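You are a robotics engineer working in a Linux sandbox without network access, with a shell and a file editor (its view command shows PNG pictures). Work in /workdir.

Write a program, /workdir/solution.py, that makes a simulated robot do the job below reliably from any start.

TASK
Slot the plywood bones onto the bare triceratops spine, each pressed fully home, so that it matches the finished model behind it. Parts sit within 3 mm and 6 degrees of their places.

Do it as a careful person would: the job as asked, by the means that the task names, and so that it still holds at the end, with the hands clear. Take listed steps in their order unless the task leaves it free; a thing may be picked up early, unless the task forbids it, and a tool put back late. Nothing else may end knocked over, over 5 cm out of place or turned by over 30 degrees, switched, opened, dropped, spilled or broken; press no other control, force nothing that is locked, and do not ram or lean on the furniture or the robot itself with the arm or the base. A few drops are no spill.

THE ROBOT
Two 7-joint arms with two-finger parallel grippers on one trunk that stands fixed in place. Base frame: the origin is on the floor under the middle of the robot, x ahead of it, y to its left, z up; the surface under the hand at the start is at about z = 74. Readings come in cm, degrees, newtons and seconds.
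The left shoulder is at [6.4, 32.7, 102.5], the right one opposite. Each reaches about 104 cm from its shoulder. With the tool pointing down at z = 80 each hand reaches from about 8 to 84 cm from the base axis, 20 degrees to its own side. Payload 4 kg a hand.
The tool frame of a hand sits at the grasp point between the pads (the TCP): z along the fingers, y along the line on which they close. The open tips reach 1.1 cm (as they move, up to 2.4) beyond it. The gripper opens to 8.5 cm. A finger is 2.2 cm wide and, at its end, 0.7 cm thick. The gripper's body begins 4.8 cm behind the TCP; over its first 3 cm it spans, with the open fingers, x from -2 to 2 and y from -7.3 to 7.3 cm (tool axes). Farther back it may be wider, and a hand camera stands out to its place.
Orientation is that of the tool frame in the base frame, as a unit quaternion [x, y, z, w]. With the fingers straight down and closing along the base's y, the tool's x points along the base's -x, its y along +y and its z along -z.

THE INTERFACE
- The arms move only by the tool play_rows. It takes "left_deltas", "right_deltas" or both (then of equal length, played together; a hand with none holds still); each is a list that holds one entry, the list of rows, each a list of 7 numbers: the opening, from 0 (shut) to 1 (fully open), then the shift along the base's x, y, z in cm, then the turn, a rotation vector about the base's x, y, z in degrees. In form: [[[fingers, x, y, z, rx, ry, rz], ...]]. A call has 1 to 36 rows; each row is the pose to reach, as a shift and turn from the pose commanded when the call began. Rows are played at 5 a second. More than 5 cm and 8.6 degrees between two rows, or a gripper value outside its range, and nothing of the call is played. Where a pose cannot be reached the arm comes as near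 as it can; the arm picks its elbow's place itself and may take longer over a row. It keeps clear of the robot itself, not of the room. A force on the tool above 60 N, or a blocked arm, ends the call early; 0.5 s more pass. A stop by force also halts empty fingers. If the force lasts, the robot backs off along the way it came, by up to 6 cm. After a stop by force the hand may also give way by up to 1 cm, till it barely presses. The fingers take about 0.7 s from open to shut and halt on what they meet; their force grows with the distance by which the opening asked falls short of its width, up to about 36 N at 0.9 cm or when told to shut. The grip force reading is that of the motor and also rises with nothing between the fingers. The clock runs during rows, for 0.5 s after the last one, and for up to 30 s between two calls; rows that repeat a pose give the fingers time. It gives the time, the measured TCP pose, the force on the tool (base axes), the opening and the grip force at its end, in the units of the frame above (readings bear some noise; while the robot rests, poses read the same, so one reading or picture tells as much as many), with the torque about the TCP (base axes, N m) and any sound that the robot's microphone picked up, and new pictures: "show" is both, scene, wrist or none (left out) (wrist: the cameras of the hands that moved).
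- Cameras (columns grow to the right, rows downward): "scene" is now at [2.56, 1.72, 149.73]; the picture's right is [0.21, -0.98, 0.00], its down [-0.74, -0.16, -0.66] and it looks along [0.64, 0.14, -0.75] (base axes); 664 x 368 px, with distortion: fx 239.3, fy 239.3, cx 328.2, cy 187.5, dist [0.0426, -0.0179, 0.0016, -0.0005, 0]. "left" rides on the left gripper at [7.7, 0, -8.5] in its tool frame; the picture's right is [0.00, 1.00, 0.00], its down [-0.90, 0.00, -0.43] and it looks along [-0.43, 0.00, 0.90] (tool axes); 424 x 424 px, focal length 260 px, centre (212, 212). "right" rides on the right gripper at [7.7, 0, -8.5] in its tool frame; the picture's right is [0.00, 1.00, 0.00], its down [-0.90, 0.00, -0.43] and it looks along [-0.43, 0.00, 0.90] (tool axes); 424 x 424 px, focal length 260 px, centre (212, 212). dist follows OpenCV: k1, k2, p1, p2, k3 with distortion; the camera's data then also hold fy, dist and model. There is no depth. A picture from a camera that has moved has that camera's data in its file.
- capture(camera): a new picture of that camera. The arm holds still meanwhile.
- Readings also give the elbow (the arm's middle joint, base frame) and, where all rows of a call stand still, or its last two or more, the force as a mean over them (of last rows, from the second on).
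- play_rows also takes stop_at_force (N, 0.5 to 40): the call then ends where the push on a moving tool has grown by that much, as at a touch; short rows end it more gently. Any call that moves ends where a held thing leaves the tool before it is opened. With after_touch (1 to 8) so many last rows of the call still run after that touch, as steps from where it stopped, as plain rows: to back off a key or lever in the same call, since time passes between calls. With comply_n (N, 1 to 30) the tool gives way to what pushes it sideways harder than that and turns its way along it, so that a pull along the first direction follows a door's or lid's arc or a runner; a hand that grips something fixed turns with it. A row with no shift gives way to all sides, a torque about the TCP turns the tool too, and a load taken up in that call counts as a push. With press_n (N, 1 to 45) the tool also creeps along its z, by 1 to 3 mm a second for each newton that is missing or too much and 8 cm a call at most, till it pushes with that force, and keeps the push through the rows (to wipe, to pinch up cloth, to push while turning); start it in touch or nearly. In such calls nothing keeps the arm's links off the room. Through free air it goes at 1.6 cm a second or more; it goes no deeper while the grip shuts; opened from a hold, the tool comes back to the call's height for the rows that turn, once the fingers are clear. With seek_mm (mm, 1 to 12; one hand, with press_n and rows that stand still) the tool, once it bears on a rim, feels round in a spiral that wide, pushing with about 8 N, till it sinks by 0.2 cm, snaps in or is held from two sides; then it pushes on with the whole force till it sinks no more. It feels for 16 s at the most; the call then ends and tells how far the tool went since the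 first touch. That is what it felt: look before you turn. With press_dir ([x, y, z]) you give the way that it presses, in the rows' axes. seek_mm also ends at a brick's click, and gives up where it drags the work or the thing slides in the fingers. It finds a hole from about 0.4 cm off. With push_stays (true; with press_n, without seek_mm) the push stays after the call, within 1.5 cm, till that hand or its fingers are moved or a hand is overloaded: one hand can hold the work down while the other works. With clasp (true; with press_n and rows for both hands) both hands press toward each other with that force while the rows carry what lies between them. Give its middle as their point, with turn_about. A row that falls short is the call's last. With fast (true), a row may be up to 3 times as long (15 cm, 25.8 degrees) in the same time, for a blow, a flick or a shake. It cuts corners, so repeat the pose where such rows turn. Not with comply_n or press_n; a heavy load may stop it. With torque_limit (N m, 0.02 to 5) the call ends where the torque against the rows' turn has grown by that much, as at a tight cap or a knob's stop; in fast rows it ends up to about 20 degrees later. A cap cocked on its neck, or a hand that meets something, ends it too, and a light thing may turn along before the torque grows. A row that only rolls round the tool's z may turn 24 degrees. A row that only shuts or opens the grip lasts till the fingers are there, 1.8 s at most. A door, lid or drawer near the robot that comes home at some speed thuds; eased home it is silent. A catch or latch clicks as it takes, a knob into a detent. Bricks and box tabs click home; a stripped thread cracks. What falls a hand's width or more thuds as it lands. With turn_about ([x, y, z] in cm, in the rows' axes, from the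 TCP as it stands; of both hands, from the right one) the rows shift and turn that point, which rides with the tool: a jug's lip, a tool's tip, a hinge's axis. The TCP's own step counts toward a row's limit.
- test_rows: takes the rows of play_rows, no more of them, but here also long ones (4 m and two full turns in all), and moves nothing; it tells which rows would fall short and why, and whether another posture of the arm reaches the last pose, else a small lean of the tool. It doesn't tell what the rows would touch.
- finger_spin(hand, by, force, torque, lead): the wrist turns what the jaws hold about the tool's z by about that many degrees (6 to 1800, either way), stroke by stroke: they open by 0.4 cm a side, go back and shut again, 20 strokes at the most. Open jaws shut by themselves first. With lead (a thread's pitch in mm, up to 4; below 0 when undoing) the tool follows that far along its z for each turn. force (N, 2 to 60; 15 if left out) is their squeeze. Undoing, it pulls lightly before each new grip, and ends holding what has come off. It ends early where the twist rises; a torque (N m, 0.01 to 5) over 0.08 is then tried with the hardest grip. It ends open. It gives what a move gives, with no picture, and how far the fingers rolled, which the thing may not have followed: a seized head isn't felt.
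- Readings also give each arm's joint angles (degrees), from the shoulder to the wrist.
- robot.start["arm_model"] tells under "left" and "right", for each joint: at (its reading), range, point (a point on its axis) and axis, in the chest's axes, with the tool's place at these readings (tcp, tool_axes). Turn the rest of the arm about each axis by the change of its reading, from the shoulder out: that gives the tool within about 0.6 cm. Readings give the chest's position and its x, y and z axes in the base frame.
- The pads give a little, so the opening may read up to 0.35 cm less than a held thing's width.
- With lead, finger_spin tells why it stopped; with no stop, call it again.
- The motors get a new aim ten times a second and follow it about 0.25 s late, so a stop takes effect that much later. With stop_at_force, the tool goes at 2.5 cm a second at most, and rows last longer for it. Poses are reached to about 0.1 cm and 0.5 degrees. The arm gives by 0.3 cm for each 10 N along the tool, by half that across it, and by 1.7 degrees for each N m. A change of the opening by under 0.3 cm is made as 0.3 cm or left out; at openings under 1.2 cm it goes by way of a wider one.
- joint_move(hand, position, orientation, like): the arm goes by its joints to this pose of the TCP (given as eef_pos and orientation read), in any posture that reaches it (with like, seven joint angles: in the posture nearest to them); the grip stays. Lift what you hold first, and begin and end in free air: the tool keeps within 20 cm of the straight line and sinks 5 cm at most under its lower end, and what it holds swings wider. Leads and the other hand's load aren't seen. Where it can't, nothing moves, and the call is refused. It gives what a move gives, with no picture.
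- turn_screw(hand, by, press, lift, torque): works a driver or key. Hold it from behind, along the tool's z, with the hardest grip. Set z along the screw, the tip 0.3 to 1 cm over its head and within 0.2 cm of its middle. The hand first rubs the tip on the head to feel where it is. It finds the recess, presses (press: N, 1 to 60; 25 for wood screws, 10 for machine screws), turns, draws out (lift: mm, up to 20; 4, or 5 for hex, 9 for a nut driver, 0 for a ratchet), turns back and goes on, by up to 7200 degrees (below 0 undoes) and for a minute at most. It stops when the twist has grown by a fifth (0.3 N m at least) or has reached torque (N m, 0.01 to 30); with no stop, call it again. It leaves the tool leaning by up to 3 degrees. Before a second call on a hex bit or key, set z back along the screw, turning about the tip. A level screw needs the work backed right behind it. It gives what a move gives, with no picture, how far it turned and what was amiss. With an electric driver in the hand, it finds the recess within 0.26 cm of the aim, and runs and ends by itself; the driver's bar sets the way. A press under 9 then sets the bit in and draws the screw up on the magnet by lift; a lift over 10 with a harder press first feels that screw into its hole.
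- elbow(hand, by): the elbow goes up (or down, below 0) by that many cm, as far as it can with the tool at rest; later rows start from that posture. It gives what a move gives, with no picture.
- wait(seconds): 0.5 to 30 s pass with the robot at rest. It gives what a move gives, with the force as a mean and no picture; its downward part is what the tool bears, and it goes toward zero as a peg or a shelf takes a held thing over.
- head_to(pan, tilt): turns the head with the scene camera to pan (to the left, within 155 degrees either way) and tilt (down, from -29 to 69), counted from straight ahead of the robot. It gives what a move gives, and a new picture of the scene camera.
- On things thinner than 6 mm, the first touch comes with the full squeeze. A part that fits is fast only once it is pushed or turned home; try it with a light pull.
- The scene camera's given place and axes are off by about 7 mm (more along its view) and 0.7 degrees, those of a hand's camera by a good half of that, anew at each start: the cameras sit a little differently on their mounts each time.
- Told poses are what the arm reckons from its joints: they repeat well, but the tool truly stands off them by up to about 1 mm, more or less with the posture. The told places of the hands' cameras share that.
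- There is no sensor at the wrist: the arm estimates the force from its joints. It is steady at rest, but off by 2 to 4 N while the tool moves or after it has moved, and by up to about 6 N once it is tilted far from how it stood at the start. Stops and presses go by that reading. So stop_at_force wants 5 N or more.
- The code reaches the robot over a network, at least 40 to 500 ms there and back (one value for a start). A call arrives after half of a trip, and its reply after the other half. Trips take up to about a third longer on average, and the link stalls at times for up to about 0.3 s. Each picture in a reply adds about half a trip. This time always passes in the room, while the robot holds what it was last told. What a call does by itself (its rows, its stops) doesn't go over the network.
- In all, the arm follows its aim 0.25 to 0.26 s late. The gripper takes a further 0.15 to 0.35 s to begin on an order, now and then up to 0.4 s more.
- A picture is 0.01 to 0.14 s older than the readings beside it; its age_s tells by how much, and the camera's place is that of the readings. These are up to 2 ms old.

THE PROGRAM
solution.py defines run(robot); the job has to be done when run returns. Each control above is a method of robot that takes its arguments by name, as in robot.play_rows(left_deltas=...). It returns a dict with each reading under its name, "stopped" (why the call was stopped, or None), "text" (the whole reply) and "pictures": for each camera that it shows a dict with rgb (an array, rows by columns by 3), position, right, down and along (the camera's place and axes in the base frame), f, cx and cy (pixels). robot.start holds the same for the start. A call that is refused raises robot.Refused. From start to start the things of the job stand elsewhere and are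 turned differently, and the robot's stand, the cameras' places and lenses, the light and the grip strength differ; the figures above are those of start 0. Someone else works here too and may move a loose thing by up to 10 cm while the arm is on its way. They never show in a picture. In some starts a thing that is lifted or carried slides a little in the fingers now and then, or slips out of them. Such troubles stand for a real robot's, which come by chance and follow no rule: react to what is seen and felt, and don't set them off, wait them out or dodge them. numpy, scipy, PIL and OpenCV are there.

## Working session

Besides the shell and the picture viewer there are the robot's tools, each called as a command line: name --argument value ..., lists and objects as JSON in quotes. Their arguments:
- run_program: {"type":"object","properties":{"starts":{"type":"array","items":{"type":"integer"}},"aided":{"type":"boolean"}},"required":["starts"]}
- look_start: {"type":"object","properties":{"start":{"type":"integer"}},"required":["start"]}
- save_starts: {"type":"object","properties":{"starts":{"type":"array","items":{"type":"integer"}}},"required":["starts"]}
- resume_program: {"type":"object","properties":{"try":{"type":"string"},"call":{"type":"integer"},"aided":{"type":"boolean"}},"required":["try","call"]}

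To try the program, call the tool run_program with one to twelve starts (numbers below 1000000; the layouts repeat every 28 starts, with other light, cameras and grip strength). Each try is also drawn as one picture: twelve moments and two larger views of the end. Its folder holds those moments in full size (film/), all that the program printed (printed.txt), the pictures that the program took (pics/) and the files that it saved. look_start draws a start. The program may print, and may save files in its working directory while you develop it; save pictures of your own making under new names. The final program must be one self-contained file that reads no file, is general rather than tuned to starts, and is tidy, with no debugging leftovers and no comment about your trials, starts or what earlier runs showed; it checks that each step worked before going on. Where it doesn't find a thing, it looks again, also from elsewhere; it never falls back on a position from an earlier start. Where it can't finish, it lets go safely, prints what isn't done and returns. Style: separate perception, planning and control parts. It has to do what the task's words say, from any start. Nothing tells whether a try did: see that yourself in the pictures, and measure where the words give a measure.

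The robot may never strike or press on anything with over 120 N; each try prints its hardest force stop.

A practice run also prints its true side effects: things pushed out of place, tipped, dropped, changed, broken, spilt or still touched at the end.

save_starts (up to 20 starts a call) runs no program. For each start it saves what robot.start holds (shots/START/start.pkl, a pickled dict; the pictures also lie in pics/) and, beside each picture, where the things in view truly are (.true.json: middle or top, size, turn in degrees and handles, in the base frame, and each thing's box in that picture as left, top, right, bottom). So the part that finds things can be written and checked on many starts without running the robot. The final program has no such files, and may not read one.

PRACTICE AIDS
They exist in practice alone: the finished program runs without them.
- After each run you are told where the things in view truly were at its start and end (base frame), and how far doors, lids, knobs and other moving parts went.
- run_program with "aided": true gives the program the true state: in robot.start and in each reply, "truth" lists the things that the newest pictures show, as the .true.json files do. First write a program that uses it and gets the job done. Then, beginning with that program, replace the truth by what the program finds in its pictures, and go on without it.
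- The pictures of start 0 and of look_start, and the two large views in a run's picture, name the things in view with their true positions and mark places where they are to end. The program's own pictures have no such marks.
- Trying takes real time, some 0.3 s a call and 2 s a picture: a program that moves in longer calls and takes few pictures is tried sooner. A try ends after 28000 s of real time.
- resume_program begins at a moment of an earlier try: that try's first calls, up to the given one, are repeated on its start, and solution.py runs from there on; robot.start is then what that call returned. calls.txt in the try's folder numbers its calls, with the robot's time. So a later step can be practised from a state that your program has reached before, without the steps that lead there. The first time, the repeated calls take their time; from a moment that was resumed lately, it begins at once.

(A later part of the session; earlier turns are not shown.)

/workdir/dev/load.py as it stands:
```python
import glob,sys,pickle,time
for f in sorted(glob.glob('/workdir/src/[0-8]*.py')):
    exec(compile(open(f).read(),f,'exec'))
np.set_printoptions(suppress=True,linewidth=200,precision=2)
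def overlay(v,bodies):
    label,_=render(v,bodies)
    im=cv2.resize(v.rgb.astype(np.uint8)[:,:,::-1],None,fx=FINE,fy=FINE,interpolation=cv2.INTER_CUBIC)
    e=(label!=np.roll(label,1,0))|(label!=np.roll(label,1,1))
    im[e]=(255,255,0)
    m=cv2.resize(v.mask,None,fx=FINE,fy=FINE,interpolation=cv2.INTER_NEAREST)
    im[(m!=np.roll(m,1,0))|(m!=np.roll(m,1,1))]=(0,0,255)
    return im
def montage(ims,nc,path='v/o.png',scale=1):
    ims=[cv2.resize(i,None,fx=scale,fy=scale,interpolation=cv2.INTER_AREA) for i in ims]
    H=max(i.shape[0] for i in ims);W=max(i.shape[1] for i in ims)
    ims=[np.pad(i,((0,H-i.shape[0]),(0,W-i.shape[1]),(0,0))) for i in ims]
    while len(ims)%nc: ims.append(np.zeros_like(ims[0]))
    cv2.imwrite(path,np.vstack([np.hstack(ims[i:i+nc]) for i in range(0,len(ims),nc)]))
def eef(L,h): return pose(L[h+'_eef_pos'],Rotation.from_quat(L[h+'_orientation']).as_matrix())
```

```bash
cd /workdir && ls && ls src dev && cat dev/b2.py && wc -l src/*
```

```text
cases
dev
final_run023.py
pics
runs
shots
solution.py
src
src_ctx11
src_ctx4
src_ctx5
src_ctx6
src_ctx7
src_ctx8
src_ctx9
start0
v
dev:
b1.py
b2.py
base.py
base2.py
build.py
cases.py
check.py
d1.py
d2.py
d3.py
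d4.py
d5.py
debug.py
drops.py
end023.txt
end024.txt
ex1.py
ex2.py
ex3.py
ex4.py
g1.py
g2.py
g3.py
g4.py
g5.py
g6.py
g7.py
kin.py
known.pkl
known0.pkl
lay.py
load.py
loose0.py
mont.py
reach.py
replay.py
s1.py
s2.py
show.py
sub.py
t1.py
t10.py
t2.py
t3.pkl
t3.py
t4.py
t5.py
t6.py
t7.py
t8.py
t9.py
truth.py
u1.py
u2.py
v1.py
v2.py
v3.py
v4.py
v5.py
v6.py
v7.py
v8.py
v9.py
vis0.py
w1.py
w2.py
w3.py
w4.py
w5.py
w6.py
w7.py
w8.py
w9.py
x1.py
x10.py
x2.py
x3.py
x4.py
x5.py
x6.py
x7.py
x8.py
x9.py
y1.py
y2.py
y3.py
z1.py
z2.py
z3.py
z4.py

src:
00_head.py
10_geometry.py
20_kit.py
25_hand.py
30_perception.py
35_estimation.py
36_strays.py
40_planning.py
45_regrasping.py
50_control.py
60_job.py
import pickle,glob,sys,os
exec(open('/workdir/dev/load.py').read())
for s in sorted(int(os.path.basename(p)) for p in glob.glob('shots/*')):
    d=pickle.load(open(f'shots/{s}/start.pkl','rb')); line=f'{s:4d}'
    for h in HANDS:
        p=d['pictures'][h]; dev=deviation(eef(d,h)@CAMERA,camera_pose(p))
        line+=f"  {h} cam-frame {dev} f {p['f']:.1f} {p['cx']:.0f} {p['rgb'].shape[0]}"
    print(line)
    26 src/00_head.py
   141 src/10_geometry.py
   219 src/20_kit.py
    67 src/25_hand.py
   325 src/30_perception.py
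   169 src/35_estimation.py
   218 src/36_strays.py
   422 src/40_planning.py
   371 src/45_regrasping.py
   160 src/50_control.py
   597 src/60_job.py
  2715 total
```

```bash
cd /workdir && cat src/50_control.py
```

```text
# ======================================================================================
# Control: moving an arm, gripping and pressing
# ======================================================================================

MOST_ROWS = 36
TOUCH = 8
MOST_PUSH = 50
MOST_TWIST = 45


class Rig:
    """The robot, its latest readings, and whether a snap has been heard since that was last cleared."""

    def __init__(self, robot):
        self.robot, self.reading, self.snapped = robot, dict(robot.start), False

    def call(self, name, **arguments):
        try:
            reply = getattr(self.robot, name)(**arguments)
        except self.robot.Refused as refusal:
            raise Trouble(f"{name} was refused: {refusal}") from refusal
        self.reading.update(reply)
        self.snapped = self.snapped or "snap" in reply["text"]
        return reply


class Arm:
    """One arm. aim is the pose that it was last told, link is where its tool is, and width is that of what it holds."""

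    def __init__(self, rig, hand):
        self.rig, self.hand, self.found = rig, hand, True
        self.model = ArmModel(rig.robot.start, hand)
        self.bias, self.gap, self.width = np.zeros(3), FULL_GAP, 0.0
        self.aim = self.tool
        self.link, self.mount = Link(self.aim), Link()
        self.calibrated = False

    def read(self, name):
        return np.array(self.rig.reading[f"{self.hand}_{name}"], float)

    @property
    def tool(self):
        return pose(self.read("eef_pos") + self.bias, Rotation.from_quat(self.read("orientation")).as_matrix())

    @property
    def shape(self):
        return hand_shape(self.width or self.gap)

    @property
    def holding(self):
        return self.gap == 0 and self.read("finger_gap") > PLY / 2 and self.read("grasp_force") > 10

    @property
    def twisted(self):
        """Whether the first and third joints have wound up against each other."""
        return abs(self.read("joint angles")[2]) > MOST_TWIST

    def check_hold(self):
        if self.width and not self.holding:
            self.aim = self.tool
            raise Trouble(f"the piece slipped out of the {self.hand} hand")
        if self.width:
            self.width = float(self.read("finger_gap"))

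    def picture(self):
        """A picture from the hand's camera, whose told place also gives the tool's pose more finely."""
        picture = self.rig.call("capture", camera=self.hand)["pictures"][self.hand]
        self.check_hold()
        self.link.pose = camera_pose(picture) @ inverse(CAMERA)
        self.bias += 0.4 * (self.link.pose[:3, 3] - self.tool[:3, 3])
        step = 0.35 * deviation(self.aim, self.link.pose)
        self.aim = self.aim @ pose(step[:3], turn(step[3:]))
        return picture

    def play(self, poses, **options):
        """Plays the poses as rows. Tells whether all of them ran."""
        while poses:
            turns = [turn_vector(tool[:3, :3] @ self.aim[:3, :3].T) for tool in poses[:MOST_ROWS]]
            turns = list(itertools.takewhile(lambda vector: np.linalg.norm(vector) < 150, turns))
            rows = [np.r_[self.gap / FULL_GAP, tool[:3, 3] - self.aim[:3, 3], vector].tolist()
                    for tool, vector in zip(poses, turns)]
            reply = self.rig.call("play_rows", **{f"{self.hand}_deltas": [rows]}, **options)
            self.link.pose = self.tool
            self.aim, poses = self.tool if reply["stopped"] else poses[len(rows) - 1], poses[len(rows):]
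            self.check_hold()
            if reply["stopped"]:
                return False
        return True

    def follow(self, legs, stride=4.0, **options):
        """Follows paths one after another, pausing at the corners. Tells whether it arrived."""
        poses = []
        for leg in legs:
            poses += thinned(poses[-1] if poses else self.aim, leg, stride) + leg[-1:]
        self.play(poses + poses[-1:], **options)
        if poses and np.any(np.array(separation(self.tool, poses[-1])) > (0.4, 2.0)):
            self.aim = self.tool
            return False
        return True

    def line(self, *goals):
        """Straight paths through these poses."""
        return [line_path(self.model, start, goal, np.zeros(3)) for start, goal in zip((self.aim, *goals), goals)]

    def feel(self, legs, force=TOUCH):
        """Follows paths slowly, stopping at a touch. Tells whether it arrived."""
        return self.follow(legs, 0.8, stop_at_force=force)

    def open(self, gap):
        self.gap, self.width = gap, 0.0
        self.play([self.aim] * 2)

    def grasp(self, width=PLY):
        """Shuts the fingers. Tells whether they hold something of about that width."""
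        self.open(0)
        if self.holding and -0.25 * width - 0.1 < self.read("finger_gap") - width < 0.1 * width + 0.2:
            self.width = float(self.read("finger_gap"))
        return self.width > 0

    def unwind(self):
        """Goes by the joints to the parking pose and posture. Tells whether it could."""
        park = self.model.park
        try:
            self.rig.call("joint_move", hand=self.hand, position=park[:3, 3].tolist(), like=list(PARK_POSTURE),
                          orientation=Rotation.from_matrix(park[:3, :3]).as_quat().tolist())
        except Trouble:
            return False
        self.aim = self.link.pose = self.tool
        self.check_hold()
        return True

    def raise_elbow(self):
        """Brings the elbow back up if it has swung aside."""
        sunk = self.model.elbow(self.aim)[2] - self.read("elbow")[2]
        if sunk > 6:
            self.rig.call("elbow", hand=self.hand, by=float(sunk - 1))
            self.link.pose = self.tool
            self.check_hold()

    def press(self, home):
        """Goes down to a pose and pushes harder and harder there, giving way sideways, until something snaps.

        Tells whether it got near that pose and came to bear there.
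        """
        idle, bore = self.read("contact_force"), False
        self.follow(self.line(shifted(home, UP * (self.aim[2, 3] - home[2, 3])), home), 0.3, stop_at_force=TOUCH)
        if self.tool[2, 3] > home[2, 3] + 0.5:
            return False
        for _ in range(10):
            force = self.read("contact_force") - idle
            bore, step = bore or force[2] > TOUCH, np.r_[np.clip(0.03 * force[:2], -0.2, 0.2), -0.5]
            if (self.rig.snapped or force[2] > MOST_PUSH - 3 or self.tool[2, 3] < home[2, 3] - 0.5
                    or not self.play([shifted(self.aim, step * share) for share in (0.5, 1)])):
                break
        self.relax()
        return bore

    def relax(self):
        """Takes the push off without moving what is held."""
        self.play(self.line(self.tool)[0])
```

```bash
cd /workdir && export OMP_NUM_THREADS=1 OPENBLAS_NUM_THREADS=1 && cat dev/load.py && cat src/25_hand.py && sed -n 1,141p src/10_geometry.py && python3 dev/b2.py | tail -120
```

```text
import glob,sys,pickle,time
for f in sorted(glob.glob('/workdir/src/[0-8]*.py')):
    exec(compile(open(f).read(),f,'exec'))
np.set_printoptions(suppress=True,linewidth=200,precision=2)
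def overlay(v,bodies):
    label,_=render(v,bodies)
    im=cv2.resize(v.rgb.astype(np.uint8)[:,:,::-1],None,fx=FINE,fy=FINE,interpolation=cv2.INTER_CUBIC)
    e=(label!=np.roll(label,1,0))|(label!=np.roll(label,1,1))
    im[e]=(255,255,0)
    m=cv2.resize(v.mask,None,fx=FINE,fy=FINE,interpolation=cv2.INTER_NEAREST)
    im[(m!=np.roll(m,1,0))|(m!=np.roll(m,1,1))]=(0,0,255)
    return im
def montage(ims,nc,path='v/o.png',scale=1):
    ims=[cv2.resize(i,None,fx=scale,fy=scale,interpolation=cv2.INTER_AREA) for i in ims]
    H=max(i.shape[0] for i in ims);W=max(i.shape[1] for i in ims)
    ims=[np.pad(i,((0,H-i.shape[0]),(0,W-i.shape[1]),(0,0))) for i in ims]
    while len(ims)%nc: ims.append(np.zeros_like(ims[0]))
    cv2.imwrite(path,np.vstack([np.hstack(ims[i:i+nc]) for i in range(0,len(ims),nc)]))
def eef(L,h): return pose(L[h+'_eef_pos'],Rotation.from_quat(L[h+'_orientation']).as_matrix())
# ======================================================================================
# The hand's shape
# ======================================================================================

FULL_GAP = 8.5
CAMERA_PLACE = np.array([7.68, 0, -8.45])
CAMERA_AXES = turn((0, -25.47, 0)) @ turn((0, 0, 90))
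CAMERA = pose(CAMERA_PLACE, CAMERA_AXES)


def tip_reach(gap):
    """How far the fingertips stand out beyond the TCP."""
    return np.sqrt(5.715 ** 2 - (gap / 2 - 0.49) ** 2) - 3.27


class HandShape:
    """The gripper at some opening, as prisms along the tool's x."""

    def __init__(self, gap):
        pad, tip = gap / 2, tip_reach(gap)
        knuckle = np.interp(gap, (0, FULL_GAP), (6.1, 6.9)), np.interp(gap, (0, FULL_GAP), (-6.3, -8.9))

        def box(y0, y1, z0, z1):
            return [(y0, z0), (y1, z0), (y1, z1), (y0, z1)]

        finger = [(1.1, box(pad, pad + 0.7, tip - 3.8, tip)),
                  (1.0, box(pad + 0.1, pad + 1.3, tip - 4.4, tip - 0.6)),
                  (1.4, [(pad + 0.1, tip - 5.2), (pad + 3.1, tip - 5.8), (pad + 2.9, tip - 4.5), (pad + 0.1, tip - 3.8)]),
                  (1.4, [(pad + 1.5, tip - 5.6), (knuckle[0] - 1.2, knuckle[1] - 1.2), knuckle, (pad + 3.0, tip - 4.6)]),
                  (1.9, [(0.6, -8.0), (2.0, -8.0), (pad + 1.5, tip - 5.3), (pad + 0.1, tip - 5.3)])]
        prisms = [(-w, w, [(side * y, z) for y, z in corners][::side]) for w, corners in finger for side in (1, -1)]
        prisms += [(-2.0, 2.0, box(-knuckle[0], knuckle[0], -9.5, knuckle[1])), (-2.0, 2.0, box(-3.2, 3.2, -9, -5.7))]
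        self.seen_by_own_camera = len(prisms)
        prisms += [(-3.8, 3.8, box(-4.3, 4.3, -14, -7.8)), (-4.6, 4.6, box(-4.6, 4.6, -31, -14)),
                   (-5.4, 10.2, box(-2.3, 2.3, -12.2, -7.4)), (0, 8.2, box(-5, 5, -17.5, -12.5))]
        self.corners = np.array([[(x, y, z) for x in (x0, x1) for y, z in profile] for x0, x1, profile in prisms])
        profiles = self.corners[:, :4]
        sides = np.cross(np.roll(profiles, -1, 1) - profiles, (1, 0, 0))
        ends = np.broadcast_to([(-1.0, 0, 0), (1.0, 0, 0)], (len(prisms), 2, 3))
        self.normals = np.concatenate([sides / np.linalg.norm(sides, axis=2, keepdims=True), ends], 1)
        self.offsets = (self.normals * self.corners[:, [0, 1, 2, 3, 0, 4]]).sum(2)

    def cloud(self):
        """Points along the edges."""
        pairs = [pair for i in range(4) for pair in ((i, (i + 1) % 4), (i + 4, (i + 1) % 4 + 4), (i, i + 4))]
        return np.vstack([np.linspace(a, b, int(np.linalg.norm(b - a) / (0.5 - 0.08 * min(a[2], b[2], 0))) + 2)
                          for corners in self.corners for a, b in corners[pairs]])

    def clearance(self, tool, points):
        """The least distance from the hand at this pose to the points."""
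        local = transform(inverse(tool), points).reshape(-1, 3)
        local = local[(local[:, 2] < 6) & (np.abs(local[:, 1]) < 11) & (np.abs(local[:, 0] - 2.5) < 11)]
        if not len(local):
            return 3.0
        beyond = (local @ self.normals.reshape(-1, 3).T).reshape(len(local), -1, 6) - self.offsets
        return min(beyond.max(2).min(), 3.0)

    def lowest(self, tool):
        return transform(tool, self.corners)[..., 2].min()


def hand_shape(gap):
    return HAND_SHAPES(round(max(float(gap), PLY), 1))


HAND_SHAPES = functools.cache(HandShape)
# ======================================================================================
# Geometry
# ======================================================================================

def pose(position=(0, 0, 0), axes=None, yaw=0.0):
    result = np.eye(4)
    result[:3, :3] = turn(UP * yaw) if axes is None else axes
    result[:3, 3] = position
    return result


def turn(vector):
    return cv2.Rodrigues(np.radians(np.asarray(vector, float)))[0]


def turn_vector(axes):
    return Rotation.from_matrix(axes).as_rotvec(degrees=True)


def inverse(frame):
    return pose(-frame[:3, :3].T @ frame[:3, 3], frame[:3, :3].T)


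def transform(frame, points):
    return np.asarray(points, float) @ frame[:3, :3].T + frame[:3, 3]


def shifted(frame, shift):
    return pose(frame[:3, 3] + shift, frame[:3, :3])


def turned_about(frame, vector, pivot):
    axes = turn(vector)
    return pose(pivot - axes @ pivot, axes) @ frame


def deviation(a, b):
    """Shift and rotation vector that lead from pose a to pose b, in the axes of a."""
    step = inverse(a) @ b
    return np.r_[step[:3, 3], turn_vector(step[:3, :3])]


def separation(a, b):
    """Distance and angle between two poses."""
    step = deviation(a, b)
    return np.linalg.norm(step[:3]), np.linalg.norm(step[3:])


def unit(vector):
    return vector / max(np.linalg.norm(vector), 1e-9)


def wrapped(angle):
    return (angle + 180) % 360 - 180


def bearing(vector):
    return np.degrees(np.arctan2(vector[1], vector[0]))


class Link:
    """One pose in a chain of poses; a fit may adjust it."""

    def __init__(self, value=None):
        self.pose = np.eye(4) if value is None else np.array(value, float)


def composed(chain):
    result = np.eye(4)
    for link in chain:
        result = result @ link.pose
    return result


DOT_SPACING = 0.15


class Plate:
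    """An outline in the x-z plane with a thickness along y."""

    def __init__(self, outline, thickness, colour, rim="rim"):
        corners = np.array(outline, float)
        following = np.roll(corners, -1, 0)
        if np.sum(corners[:, 0] * following[:, 1] - corners[:, 1] * following[:, 0]) < 0:
            corners = corners[::-1]
        self.outline, self.thickness, self.colour, self.rim = corners, thickness, colour, rim
        sides = np.roll(corners, -1, 0) - corners
        lengths = np.linalg.norm(sides, axis=1)
        count = len(corners)
        first, second = np.arange(count), (np.arange(count) + 1) % count
        self.points = np.vstack([np.insert(corners, 1, y, 1) for y in (-thickness / 2, thickness / 2)])
        self.quads = np.c_[first, second, second + count, first + count]
        self.normals = np.vstack([np.c_[sides[:, 1], 0 * lengths, -sides[:, 0]] / lengths[:, None],
                                  [0, -1, 0], [0, 1, 0]])
        self.anchors = np.r_[first, 0, count]
        self.low, self.high = self.points.min(0), self.points.max(0)
        self.middle = (self.low + self.high) / 2
        spacing = 0.25 if thickness < 1 else 0.7
        self.border = np.vstack([np.linspace(a, a + side, int(length / spacing) + 1, endpoint=False)
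                                 for a, side, length in zip(corners, sides, lengths)])
        levels = np.linspace(-thickness / 2, thickness / 2, int(thickness / spacing) + 2)
        face = self.inner_points(2 * spacing)
        self.cloud = np.vstack([np.insert(self.border, 1, y, 1) for y in levels]
                               + [np.insert(face, 1, y, 1) for y in levels[[0, -1]]])

    def dots(self):
        """A fine grid over the plate's middle plane."""
        return np.insert(np.array([p for p in self.grid(DOT_SPACING) if self.depth(p) > 0]), 1, 0, 1)

    def depth_map(self):
        xs, zs = (np.arange(self.low[i] - 1, self.high[i] + 1, 0.1) for i in (0, 2))
        return np.array([[self.depth((x, z)) for z in zs] for x in xs])

    def distances(self, points):
        """How far points lie outside the plate; exact within a centimetre of it."""
        cells = np.round((points[..., ::2] - self.low[::2] + 1) / 0.1).astype(int)
        cells = cells.clip(0, np.array(self.depth_map.shape) - 1)
        return np.maximum(-self.depth_map[cells[..., 0], cells[..., 1]], np.abs(points[..., 1]) - self.thickness / 2)

    def depth(self, point):
        """How far a point (x, z) lies inside the outline."""
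        return cv2.pointPolygonTest(self.outline.astype(np.float32), (float(point[0]), float(point[1])), True)

    def grid(self, spacing, margin=0.0):
        xs, zs = (np.arange(self.low[i] - margin + spacing / 2, self.high[i] + margin, spacing) for i in (0, 2))
        return np.array(list(itertools.product(xs, zs))).reshape(-1, 2)

    def inner_points(self, spacing):
        return np.array([p for p in self.grid(spacing) if self.depth(p) > 0.1]).reshape(-1, 2)


def block(length, width, height, colour):
    return Plate([(-length / 2, 0), (length / 2, 0), (length / 2, height), (-length / 2, height)],
                 width, colour, colour)


def mirrored(half):
    """A whole outline from the half that runs from the middle line back to it."""
    return half + [(-x, z) for x, z in half[-2:0:-1]]
 150  left cam-frame [ 0.07  0.07  0.01  0.02 -0.07 -0.05] f 260.5 212 424  right cam-frame [ 0.08  0.    0.03  0.03 -0.06 -0.03] f 260.5 212 424
 151  left cam-frame [ 0.05 -0.03 -0.06 -0.06  0.05 -0.03] f 260.5 212 424  right cam-frame [ 0.03 -0.06  0.01 -0.01  0.01 -0.09] f 260.5 212 424
 152  left cam-frame [-0.01 -0.06 -0.05 -0.11 -0.01  0.05] f 260.5 212 424  right cam-frame [-0.07 -0.04 -0.01 -0.07  0.06  0.  ] f 260.5 212 424
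 153  left cam-frame [ 0.    0.06 -0.01 -0.08 -0.04 -0.  ] f 260.5 212 424  right cam-frame [ 0.05  0.06  0.01 -0.05  0.02  0.01] f 260.5 212 424
 154  left cam-frame [ 0.06  0.07  0.04  0.02 -0.08  0.09] f 260.5 212 424  right cam-frame [ 0.08  0.04  0.06  0.05 -0.09  0.07] f 260.5 212 424
 155  left cam-frame [ 0.04 -0.05 -0.05 -0.02  0.01  0.13] f 260.5 212 424  right cam-frame [-0.01 -0.09 -0.03 -0.05 -0.04  0.2 ] f 260.5 212 424
 156  left cam-frame [ 0.09 -0.04 -0.05 -0.05 -0.08 -0.02] f 260.5 212 424  right cam-frame [ 0.06 -0.06 -0.01  0.02 -0.08  0.01] f 260.5 212 424
 157  left cam-frame [-0.04  0.07 -0.02 -0.07  0.08  0.05] f 260.5 212 424  right cam-frame [ 0.01  0.07  0.06 -0.05  0.02  0.07] f 260.5 212 424
 158  left cam-frame [ 0.09 -0.03 -0.04 -0.08 -0.04 -0.03] f 260.5 212 424  right cam-frame [ 0.02 -0.09 -0.   -0.07 -0.03  0.01] f 260.5 212 424
 159  left cam-frame [ 0.1  -0.01 -0.04  0.    0.05 -0.07] f 260.5 212 424  right cam-frame [ 0.11 -0.08 -0.01  0.07  0.03 -0.08] f 260.5 212 424
 160  left cam-frame [-0.08 -0.04 -0.06  0.01  0.01 -0.08] f 260.5 212 424  right cam-frame [-0.08  0.01  0.03  0.01  0.01 -0.02] f 260.5 212 424
 161  left cam-frame [ 0.03 -0.07 -0.06 -0.08  0.02 -0.01] f 260.5 212 424  right cam-frame [-0.07 -0.09 -0.01 -0.04  0.06 -0.04] f 260.5 212 424
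 162  left cam-frame [-0.08  0.01 -0.05  0.07 -0.01  0.06] f 260.5 212 424  right cam-frame [-0.03  0.04  0.02  0.03 -0.09  0.03] f 260.5 212 424
 163  left cam-frame [ 0.04 -0.07 -0.07 -0.04 -0.05 -0.  ] f 260.5 212 424  right cam-frame [ 0.04 -0.08 -0.01  0.02 -0.05  0.08] f 260.5 212 424
 164  left cam-frame [-0.08 -0.01 -0.02  0.05  0.09  0.02] f 260.5 212 424  right cam-frame [-0.08 -0.19 -0.    0.03  0.05  0.03] f 260.5 212 424
 165  left cam-frame [-0.08 -0.   -0.01 -0.1  -0.05  0.1 ] f 260.5 212 424  right cam-frame [-0.09  0.03  0.05 -0.08 -0.04  0.08] f 260.5 212 424
 166  left cam-frame [-0.07 -0.04 -0.03 -0.11 -0.06 -0.1 ] f 260.5 212 424  right cam-frame [-0.04  0.    0.01 -0.02 -0.16 -0.02] f 260.5 212 424
 167  left cam-frame [-0.01 -0.08  0.31  0.02  0.18  0.02] f 260.5 212 424  right cam-frame [-0.02 -0.06  0.46 -0.06  0.15 -0.02] f 260.5 212 424
 168  left cam-frame [ 0.03  0.06  0.03 -0.11 -0.02 -0.05] f 260.5 212 424  right cam-frame [ 0.09  0.06  0.06 -0.06 -0.03  0.01] f 260.5 212 424
 169  left cam-frame [ 0.02  0.06  0.01  0.07 -0.02  0.04] f 260.5 212 424  right cam-frame [ 0.05 -0.   -0.01  0.12 -0.03 -0.01] f 260.5 212 424
1000  left cam-frame [ 0.08  0.05 -0.01  0.03  0.07 -0.03] f 260.5 212 424  right cam-frame [ 0.07 -0.04  0.   -0.    0.06 -0.02] f 260.5 212 424
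1001  left cam-frame [ 0.08 -0.06 -0.06 -0.02  0.01  0.01] f 260.5 212 424  right cam-frame [-0.03 -0.08  0.02 -0.01  0.09 -0.03] f 260.5 212 424
1002  left cam-frame [ 0.08  0.05  0.   -0.04 -0.06 -0.09] f 260.5 212 424  right cam-frame [ 0.11 -0.03  0.01 -0.07 -0.02 -0.09] f 260.5 212 424
1003  left cam-frame [ 0.03  0.08  0.    0.   -0.03 -0.07] f 260.5 212 424  right cam-frame [ 0.09  0.03  0.04 -0.05 -0.04 -0.1 ] f 260.5 212 424
1004  left cam-frame [-0.06  0.02 -0.02 -0.09 -0.1   0.01] f 260.5 212 424  right cam-frame [-0.04  0.06  0.07 -0.02 -0.1   0.03] f 260.5 212 424
1005  left cam-frame [ 0.09  0.07 -0.   -0.02  0.   -0.09] f 260.5 212 424  right cam-frame [ 0.09 -0.    0.05  0.02  0.01 -0.02] f 260.5 212 424
1006  left cam-frame [-0.1   0.03 -0.03  0.07  0.07  0.  ] f 260.5 212 424  right cam-frame [-0.04  0.05  0.01  0.1   0.01 -0.03] f 260.5 212 424
1007  left cam-frame [ 0.04 -0.05 -0.09  0.02  0.05 -0.11] f 260.5 212 424  right cam-frame [-0.06 -0.08 -0.02 -0.02  0.04 -0.08] f 260.5 212 424
1008  left cam-frame [-0.09  0.03 -0.    0.07 -0.07 -0.03] f 260.5 212 424  right cam-frame [-0.03  0.03  0.05  0.04 -0.17  0.01] f 260.5 212 424
1009  left cam-frame [-0.07  0.09  0.01 -0.05 -0.06  0.04] f 260.5 212 424  right cam-frame [ 0.02  0.07  0.09 -0.06 -0.02  0.02] f 260.5 212 424
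1010  left cam-frame [ 0.1   0.01 -0.03 -0.11 -0.01  0.04] f 260.5 212 424  right cam-frame [ 0.07 -0.06 -0.02 -0.12  0.02  0.03] f 260.5 212 424
1011  left cam-frame [0.03 0.11 0.03 0.03 0.02 0.07] f 260.5 212 424  right cam-frame [ 0.08  0.03  0.01 -0.03  0.07  0.1 ] f 260.5 212 424
1012  left cam-frame [-0.08 -0.16  0.   -0.04 -0.03  0.06] f 260.5 212 424  right cam-frame [-0.07  0.07  0.04  0.04  0.03  0.02] f 260.5 212 424
1013  left cam-frame [-0.1   0.03 -0.01 -0.18 -0.01  0.07] f 260.5 212 424  right cam-frame [-0.06  0.08  0.06 -0.16  0.01  0.02] f 260.5 212 424
1014  left cam-frame [-0.02 -0.06 -0.04 -0.02  0.04  0.11] f 260.5 212 424  right cam-frame [-0.07 -0.03  0.03 -0.07  0.05  0.12] f 260.5 212 424
1015  left cam-frame [ 0.01  0.06  0.01 -0.02 -0.15 -0.  ] f 260.5 212 424  right cam-frame [ 0.04 -0.01  0.05 -0.1  -0.11  0.04] f 260.5 212 424
1016  left cam-frame [ 0.05  0.07 -0.   -0.08  0.05  0.05] f 260.5 212 424  right cam-frame [ 0.1   0.01  0.27 -0.05  0.08  0.07] f 260.5 212 424
1017  left cam-frame [-0.05 -0.07 -0.06 -0.04  0.01  0.1 ] f 260.5 212 424  right cam-frame [-0.08 -0.04  0.01 -0.02  0.02 -0.03] f 260.5 212 424
1018  left cam-frame [-0.1  -0.04 -0.01 -0.14  0.01  0.02] f 260.5 212 424  right cam-frame [-0.1   0.04  0.03 -0.04 -0.03  0.01] f 260.5 212 424
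1019  left cam-frame [ 0.11  0.01 -0.01 -0.07  0.1   0.1 ] f 260.5 212 424  right cam-frame [ 0.07 -0.05 -0.   -0.08  0.08  0.07] f 260.5 212 424
1020  left cam-frame [ 0.1  -0.04 -0.04 -0.04 -0.05  0.04] f 260.5 212 424  right cam-frame [ 0.04 -0.11 -0.01 -0.01 -0.04  0.02] f 260.5 212 424
1021  left cam-frame [-0.02  0.05  0.   -0.    0.02  0.04] f 260.5 212 424  right cam-frame [ 0.05  0.02  0.01 -0.    0.05 -0.02] f 260.5 212 424
1022  left cam-frame [ 0.01  0.09  0.01 -0.01 -0.    0.1 ] f 260.5 212 424  right cam-frame [ 0.06  0.01  0.02 -0.01  0.02  0.12] f 260.5 212 424
1023  left cam-frame [-0.04  0.08  0.07 -0.01  0.09  0.04] f 260.5 212 424  right cam-frame [ 0.01  0.06  0.06  0.03  0.09 -0.03] f 260.5 212 424
1024  left cam-frame [-0.08 -0.03 -0.   -0.13 -0.03  0.05] f 260.5 212 424  right cam-frame [-0.08  0.06  0.01 -0.07  0.    0.09] f 260.5 212 424
1025  left cam-frame [-0.01 -0.07 -0.06 -0.09 -0.02  0.1 ] f 260.5 212 424  right cam-frame [-0.06 -0.09  0.   -0.09 -0.05  0.07] f 260.5 212 424
1026  left cam-frame [-0.07 -0.06 -0.09 -0.07  0.02 -0.06] f 260.5 212 424  right cam-frame [-0.12 -0.03  0.02 -0.09  0.05 -0.13] f 260.5 212 424
1027  left cam-frame [ 0.04 -0.06 -0.08 -0.14  0.02 -0.05] f 260.5 212 424  right cam-frame [-0.03 -0.11 -0.02 -0.12  0.01 -0.04] f 260.5 212 424
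1028  left cam-frame [ 0.11 -0.01 -0.02 -0.08  0.01 -0.  ] f 260.5 212 424  right cam-frame [ 0.09 -0.11  0.01 -0.11 -0.06  0.  ] f 260.5 212 424
1029  left cam-frame [-0.06 -0.07 -0.01 -0.06 -0.06  0.12] f 260.5 212 424  right cam-frame [-0.06  0.01  0.02 -0.04  0.01 -0.01] f 260.5 212 424
1030  left cam-frame [-0.03  0.01 -0.02 -0.06 -0.06 -0.  ] f 260.5 212 424  right cam-frame [-0.02  0.03  0.07 -0.06 -0.01  0.02] f 260.5 212 424
1031  left cam-frame [-0.06 -0.04 -0.02 -0.03  0.09  0.  ] f 260.5 212 424  right cam-frame [-0.07 -0.04  0.03  0.    0.07 -0.  ] f 260.5 212 424
1032  left cam-frame [-0.03 -0.03 -0.03 -0.06 -0.05 -0.  ] f 260.5 212 424  right cam-frame [ 0.04  0.06  0.04 -0.01 -0.07 -0.05] f 260.5 212 424
1033  left cam-frame [-0.02 -0.02 -0.03  0.05  0.04  0.03] f 260.5 212 424  right cam-frame [-0.07 -0.04  0.02  0.02  0.03  0.03] f 260.5 212 424
1034  left cam-frame [-0.07 -0.05 -0.04 -0.01  0.08 -0.01] f 260.5 212 424  right cam-frame [-0.07 -0.01  0.   -0.04  0.04  0.02] f 260.5 212 424
1035  left cam-frame [ 0.06  0.01  0.   -0.07  0.04 -0.07] f 260.5 212 424  right cam-frame [ 0.05 -0.06  0.04 -0.06  0.01 -0.11] f 260.5 212 424
1036  left cam-frame [-0.09  0.06 -0.01 -0.12 -0.09 -0.1 ] f 260.5 212 424  right cam-frame [-0.03  0.09  0.04 -0.02 -0.05 -0.03] f 260.5 212 424
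1037  left cam-frame [ 0.03  0.05  0.03 -0.01  0.01 -0.04] f 260.5 212 424  right cam-frame [ 0.08  0.03  0.06  0.03  0.02 -0.09] f 260.5 212 424
1038  left cam-frame [ 0.08 -0.04 -0.03 -0.05 -0.09 -0.03] f 260.5 212 424  right cam-frame [ 0.04 -0.06 -0.02 -0.09 -0.1  -0.02] f 260.5 212 424
1039  left cam-frame [-0.06  0.12 -0.01  0.1   0.04 -0.04] f 260.5 212 424  right cam-frame [0.04 0.06 0.06 0.03 0.05 0.06] f 260.5 212 424
1040  left cam-frame [ 0.03  0.08  0.02 -0.05  0.13 -0.  ] f 260.5 212 424  right cam-frame [ 0.12  0.01  0.06 -0.03  0.08  0.04] f 260.5 212 424
1041  left cam-frame [ 0.07  0.1   0.04 -0.   -0.1   0.03] f 260.5 212 424  right cam-frame [ 0.09  0.03  0.01  0.06 -0.14  0.03] f 260.5 212 424
1042  left cam-frame [ 0.   -0.08 -0.06 -0.13  0.12  0.01] f 260.5 212 424  right cam-frame [-0.04 -0.05 -0.02 -0.09  0.07 -0.05] f 260.5 212 424
1043  left cam-frame [ 0.08  0.08  0.03 -0.07 -0.02 -0.02] f 260.5 212 424  right cam-frame [ 0.1   0.03  0.04 -0.09  0.03  0.02] f 260.5 212 424
1044  left cam-frame [-0.02  0.06  0.   -0.1   0.1  -0.05] f 260.5 212 424  right cam-frame [ 0.05 -0.03  0.02 -0.09  0.05 -0.07] f 260.5 212 424
1045  left cam-frame [-0.03  0.09  0.01 -0.04 -0.02 -0.07] f 260.5 212 424  right cam-frame [ 0.02  0.07  0.07  0.04 -0.05 -0.07] f 260.5 212 424
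1046  left cam-frame [ 0.03  0.04 -0.02 -0.08  0.04 -0.01] f 260.5 212 424  right cam-frame [ 0.08  0.04  0.01 -0.03  0.04  0.  ] f 260.5 212 424
1047  left cam-frame [-0.08 -0.04 -0.04  0.05  0.08  0.1 ] f 260.5 212 424  right cam-frame [-0.09 -0.02  0.04 -0.01  0.05  0.1 ] f 260.5 212 424
1048  left cam-frame [0.05 0.08 0.01 0.07 0.11 0.04] f 260.5 212 424  right cam-frame [ 0.13  0.01  0.03 -0.01 -0.02  0.06] f 260.5 212 424
1049  left cam-frame [ 0.06  0.05  0.   -0.1  -0.05  0.04] f 260.5 212 424  right cam-frame [ 0.08 -0.03  0.01 -0.1  -0.02  0.04] f 260.5 212 424
1050  left cam-frame [ 0.06  0.07 -0.01  0.05  0.03  0.02] f 260.5 212 424  right cam-frame [ 0.11 -0.01  0.02  0.01 -0.03 -0.01] f 260.5 212 424
1051  left cam-frame [-0.11  0.07 -0.   -0.05 -0.07 -0.15] f 260.5 212 424  right cam-frame [-0.02  0.06  0.08 -0.05 -0.11 -0.1 ] f 260.5 212 424
1052  left cam-frame [ 0.05 -0.05 -0.06  0.02  0.08 -0.05] f 260.5 212 424  right cam-frame [-0.05 -0.08  0.01 -0.01  0.02 -0.04] f 260.5 212 424
1053  left cam-frame [ 0.02  0.08  0.02 -0.08  0.05  0.08] f 260.5 212 424  right cam-frame [ 0.06  0.04  0.08 -0.04  0.02  0.04] f 260.5 212 424
1054  left cam-frame [ 0.09 -0.05 -0.01 -0.   -0.06 -0.02] f 260.5 212 424  right cam-frame [ 0.03 -0.06 -0.02  0.08 -0.04 -0.01] f 260.5 212 424
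1055  left cam-frame [-0.01 -0.04 -0.08 -0.03 -0.05 -0.06] f 260.5 212 424  right cam-frame [-0.07 -0.08 -0.01 -0.07 -0.07  0.02] f 260.5 212 424
1056  left cam-frame [-0.04  0.04  0.01 -0.12 -0.04  0.04] f 260.5 212 424  right cam-frame [ 0.01  0.01  0.04 -0.09 -0.06  0.02] f 260.5 212 424
1057  left cam-frame [-0.09 -0.01 -0.04 -0.14  0.08  0.03] f 260.5 212 424  right cam-frame [-0.07  0.05  0.06 -0.04  0.09  0.03] f 260.5 212 424
1058  left cam-frame [-0.08 -0.09 -0.05 -0.01 -0.07  0.04] f 260.5 212 424  right cam-frame [-0.12 -0.04  0.05  0.05 -0.12 -0.  ] f 260.5 212 424
1059  left cam-frame [ 0.07  0.05  0.04 -0.02  0.   -0.01] f 260.5 212 424  right cam-frame [ 0.11 -0.01  0.04 -0.07 -0.03 -0.02] f 260.5 212 424
1060  left cam-frame [-0.11  0.06 -0.01 -0.08  0.05  0.21] f 260.5 212 424  right cam-frame [-0.01  0.06  0.07 -0.07  0.03  0.16] f 260.5 212 424
1061  left cam-frame [ 0.01  0.04 -0.03  0.04  0.06 -0.07] f 260.5 212 424  right cam-frame [ 0.08 -0.    0.02  0.05  0.09 -0.05] f 260.5 212 424
1062  left cam-frame [ 0.04 -0.07 -0.07 -0.04  0.06  0.07] f 260.5 212 424  right cam-frame [-0.02 -0.12 -0.    0.    0.03  0.01] f 260.5 212 424
1063  left cam-frame [ 0.09 -0.   -0.01  0.04 -0.    0.06] f 260.5 212 424  right cam-frame [ 0.05 -0.05 -0.    0.06 -0.04  0.06] f 260.5 212 424
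1064  left cam-frame [-0.09 -0.03 -0.09 -0.18 -0.02  0.05] f 260.5 212 424  right cam-frame [-0.08  0.    0.   -0.13 -0.02 -0.  ] f 260.5 212 424
1065  left cam-frame [-0.07 -0.03 -0.03 -0.03 -0.08 -0.02] f 260.5 212 424  right cam-frame [-0.06 -0.01 -0.    0.   -0.05  0.  ] f 260.5 212 424
1066  left cam-frame [ 0.   -0.08 -0.05 -0.01 -0.08 -0.02] f 260.5 212 424  right cam-frame [-0.06 -0.05 -0.01  0.09 -0.01  0.01] f 260.5 212 424
1067  left cam-frame [-0.04  0.1  -0.    0.06  0.06 -0.04] f 260.5 212 424  right cam-frame [ 0.02  0.08  0.07  0.04  0.06 -0.04] f 260.5 212 424
1068  left cam-frame [-0.06 -0.03 -0.04 -0.04  0.09 -0.04] f 260.5 212 424  right cam-frame [-0.1  -0.04  0.01 -0.04  0.12 -0.02] f 260.5 212 424
1069  left cam-frame [ 0.06 -0.05 -0.03 -0.06 -0.03 -0.02] f 260.5 212 424  right cam-frame [ 0.05 -0.09 -0.01 -0.02 -0.11  0.04] f 260.5 212 424
1070  left cam-frame [ 0.01 -0.05 -0.05 -0.01  0.02 -0.14] f 260.5 212 424  right cam-frame [-0.02 -0.08  0.01 -0.03 -0.04 -0.08] f 260.5 212 424
1071  left cam-frame [-0.07 -0.03 -0.03 -0.01 -0.06  0.03] f 260.5 212 424  right cam-frame [-0.07  0.03  0.02  0.08 -0.02  0.06] f 260.5 212 424
1072  left cam-frame [-0.09  0.03 -0.03  0.06 -0.08  0.04] f 260.5 212 424  right cam-frame [-0.07  0.03  0.01 -0.02 -0.03  0.03] f 260.5 212 424
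1073  left cam-frame [-0.05  0.01  0.   -0.02 -0.02 -0.09] f 260.5 212 424  right cam-frame [ 0.02  0.04  0.04 -0.02 -0.09 -0.12] f 260.5 212 424
1074  left cam-frame [ 0.06 -0.04 -0.05 -0.02 -0.03 -0.05] f 260.5 212 424  right cam-frame [ 0.02 -0.06 -0.03  0.03 -0.03 -0.12] f 260.5 212 424
1075  left cam-frame [-0.06 -0.01 -0.06 -0.02  0.07  0.06] f 260.5 212 424  right cam-frame [-0.09  0.    0.01  0.05  0.07 -0.02] f 260.5 212 424
1076  left cam-frame [-0.08  0.04  0.02 -0.09  0.04  0.03] f 260.5 212 424  right cam-frame [-0.03  0.05  0.04 -0.02 -0.02  0.02] f 260.5 212 424
1077  left cam-frame [-0.   -0.08 -0.06  0.1   0.1   0.03] f 260.5 212 424  right cam-frame [-0.03 -0.08 -0.    0.17  0.03 -0.04] f 260.5 212 424
1078  left cam-frame [-0.05  0.09  0.01  0.03 -0.06  0.02] f 260.5 212 424  right cam-frame [ 0.03  0.05  0.09 -0.05 -0.09  0.05] f 260.5 212 424
1079  left cam-frame [-0.01 -0.03 -0.07 -0.03 -0.04 -0.05] f 260.5 212 424  right cam-frame [-0.04 -0.05 -0.02 -0.03 -0.03 -0.15] f 260.5 212 424
1080  left cam-frame [-0.04 -0.06 -0.06 -0.01  0.04  0.05] f 260.5 212 424  right cam-frame [-0.09 -0.05 -0.01  0.05  0.02 -0.  ] f 260.5 212 424
1081  left cam-frame [-0.11  0.02 -0.   -0.04  0.    0.04] f 260.5 212 424  right cam-frame [-0.04  0.04  0.1  -0.07  0.03  0.05] f 260.5 212 424
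1082  left cam-frame [ 0.1   0.04 -0.   -0.05 -0.05  0.02] f 260.5 212 424  right cam-frame [ 0.1  -0.04  0.04 -0.07 -0.01 -0.02] f 260.5 212 424
1083  left cam-frame [-0.08 -0.05 -0.08  0.01 -0.01  0.07] f 260.5 212 424  right cam-frame [-0.07 -0.04  0.01 -0.04 -0.03  0.04] f 260.5 212 424
1084  left cam-frame [ 0.08 -0.02 -0.04 -0.01  0.07 -0.03] f 260.5 212 424  right cam-frame [ 0.02 -0.09 -0.02 -0.    0.07 -0.02] f 260.5 212 424
1085  left cam-frame [ 0.07  0.03 -0.01  0.08  0.05  0.01] f 260.5 212 424  right cam-frame [ 0.05 -0.07 -0.    0.09 -0.03 -0.03] f 260.5 212 424
1086  left cam-frame [ 0.02 -0.06 -0.04 -0.01  0.01 -0.21] f 260.5 212 424  right cam-frame [ 0.02 -0.05 -0.03  0.04 -0.04 -0.14] f 260.5 212 424
1087  left cam-frame [-0.05 -0.07 -0.07  0.05  0.05 -0.04] f 260.5 212 424  right cam-frame [-0.09 -0.04  0.03  0.07  0.09 -0.05] f 260.5 212 424
1088  left cam-frame [ 0.06 -0.03 -0.03  0.03  0.05 -0.08] f 260.5 212 424  right cam-frame [ 0.01 -0.09 -0.01  0.05  0.06 -0.04] f 260.5 212 424
1089  left cam-frame [-0.05  0.07  0.03  0.01  0.03  0.01] f 260.5 212 424  right cam-frame [0.03 0.07 0.07 0.08 0.08 0.04] f 260.5 212 424
1090  left cam-frame [ 0.04 -0.07 -0.04 -0.02  0.08 -0.05] f 260.5 212 424  right cam-frame [-0.02 -0.09 -0.02 -0.12  0.07 -0.09] f 260.5 212 424
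1091  left cam-frame [-0.07 -0.    0.    0.05 -0.03 -0.07] f 260.5 212 424  right cam-frame [-0.09  0.01  0.04 -0.03 -0.11  0.02] f 260.5 212 424
1092  left cam-frame [-0.05 -0.05 -0.03 -0.06 -0.01  0.07] f 260.5 212 424  right cam-frame [-0.07 -0.04  0.   -0.06  0.04  0.02] f 260.5 212 424
1093  left cam-frame [-0.1   0.02 -0.    0.02 -0.09 -0.04] f 260.5 212 424  right cam-frame [-0.07  0.04  0.08  0.03 -0.09 -0.05] f 260.5 212 424
1094  left cam-frame [-0.1  -0.05 -0.03 -0.04 -0.01 -0.01] f 260.5 212 424  right cam-frame [-0.08  0.01  0.04 -0.   -0.05  0.02] f 260.5 212 424
1095  left cam-frame [-0.1   0.02  0.01  0.06 -0.09  0.08] f 260.5 212 424  right cam-frame [-0.06  0.08  0.04  0.13 -0.07 -0.01] f 260.5 212 424
1096  left cam-frame [-0.11 -0.02 -0.03 -0.01 -0.01 -0.01] f 260.5 212 424  right cam-frame [-0.07  0.03  0.03  0.03  0.07 -0.04] f 260.5 212 424
1097  left cam-frame [ 0.11 -0.01 -0.04 -0.06 -0.03  0.1 ] f 260.5 212 424  right cam-frame [ 0.05 -0.08 -0.01 -0.02  0.    0.13] f 260.5 212 424
1098  left cam-frame [ 0.03 -0.09 -0.05  0.02 -0.07 -0.03] f 260.5 212 424  right cam-frame [-0.04 -0.1   0.01 -0.01 -0.08 -0.04] f 260.5 212 424
1099  left cam-frame [ 0.1   0.06 -0.03  0.1   0.02  0.05] f 260.5 212 424  right cam-frame [ 0.05 -0.06 -0.    0.11  0.07  0.08] f 260.5 212 424
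```

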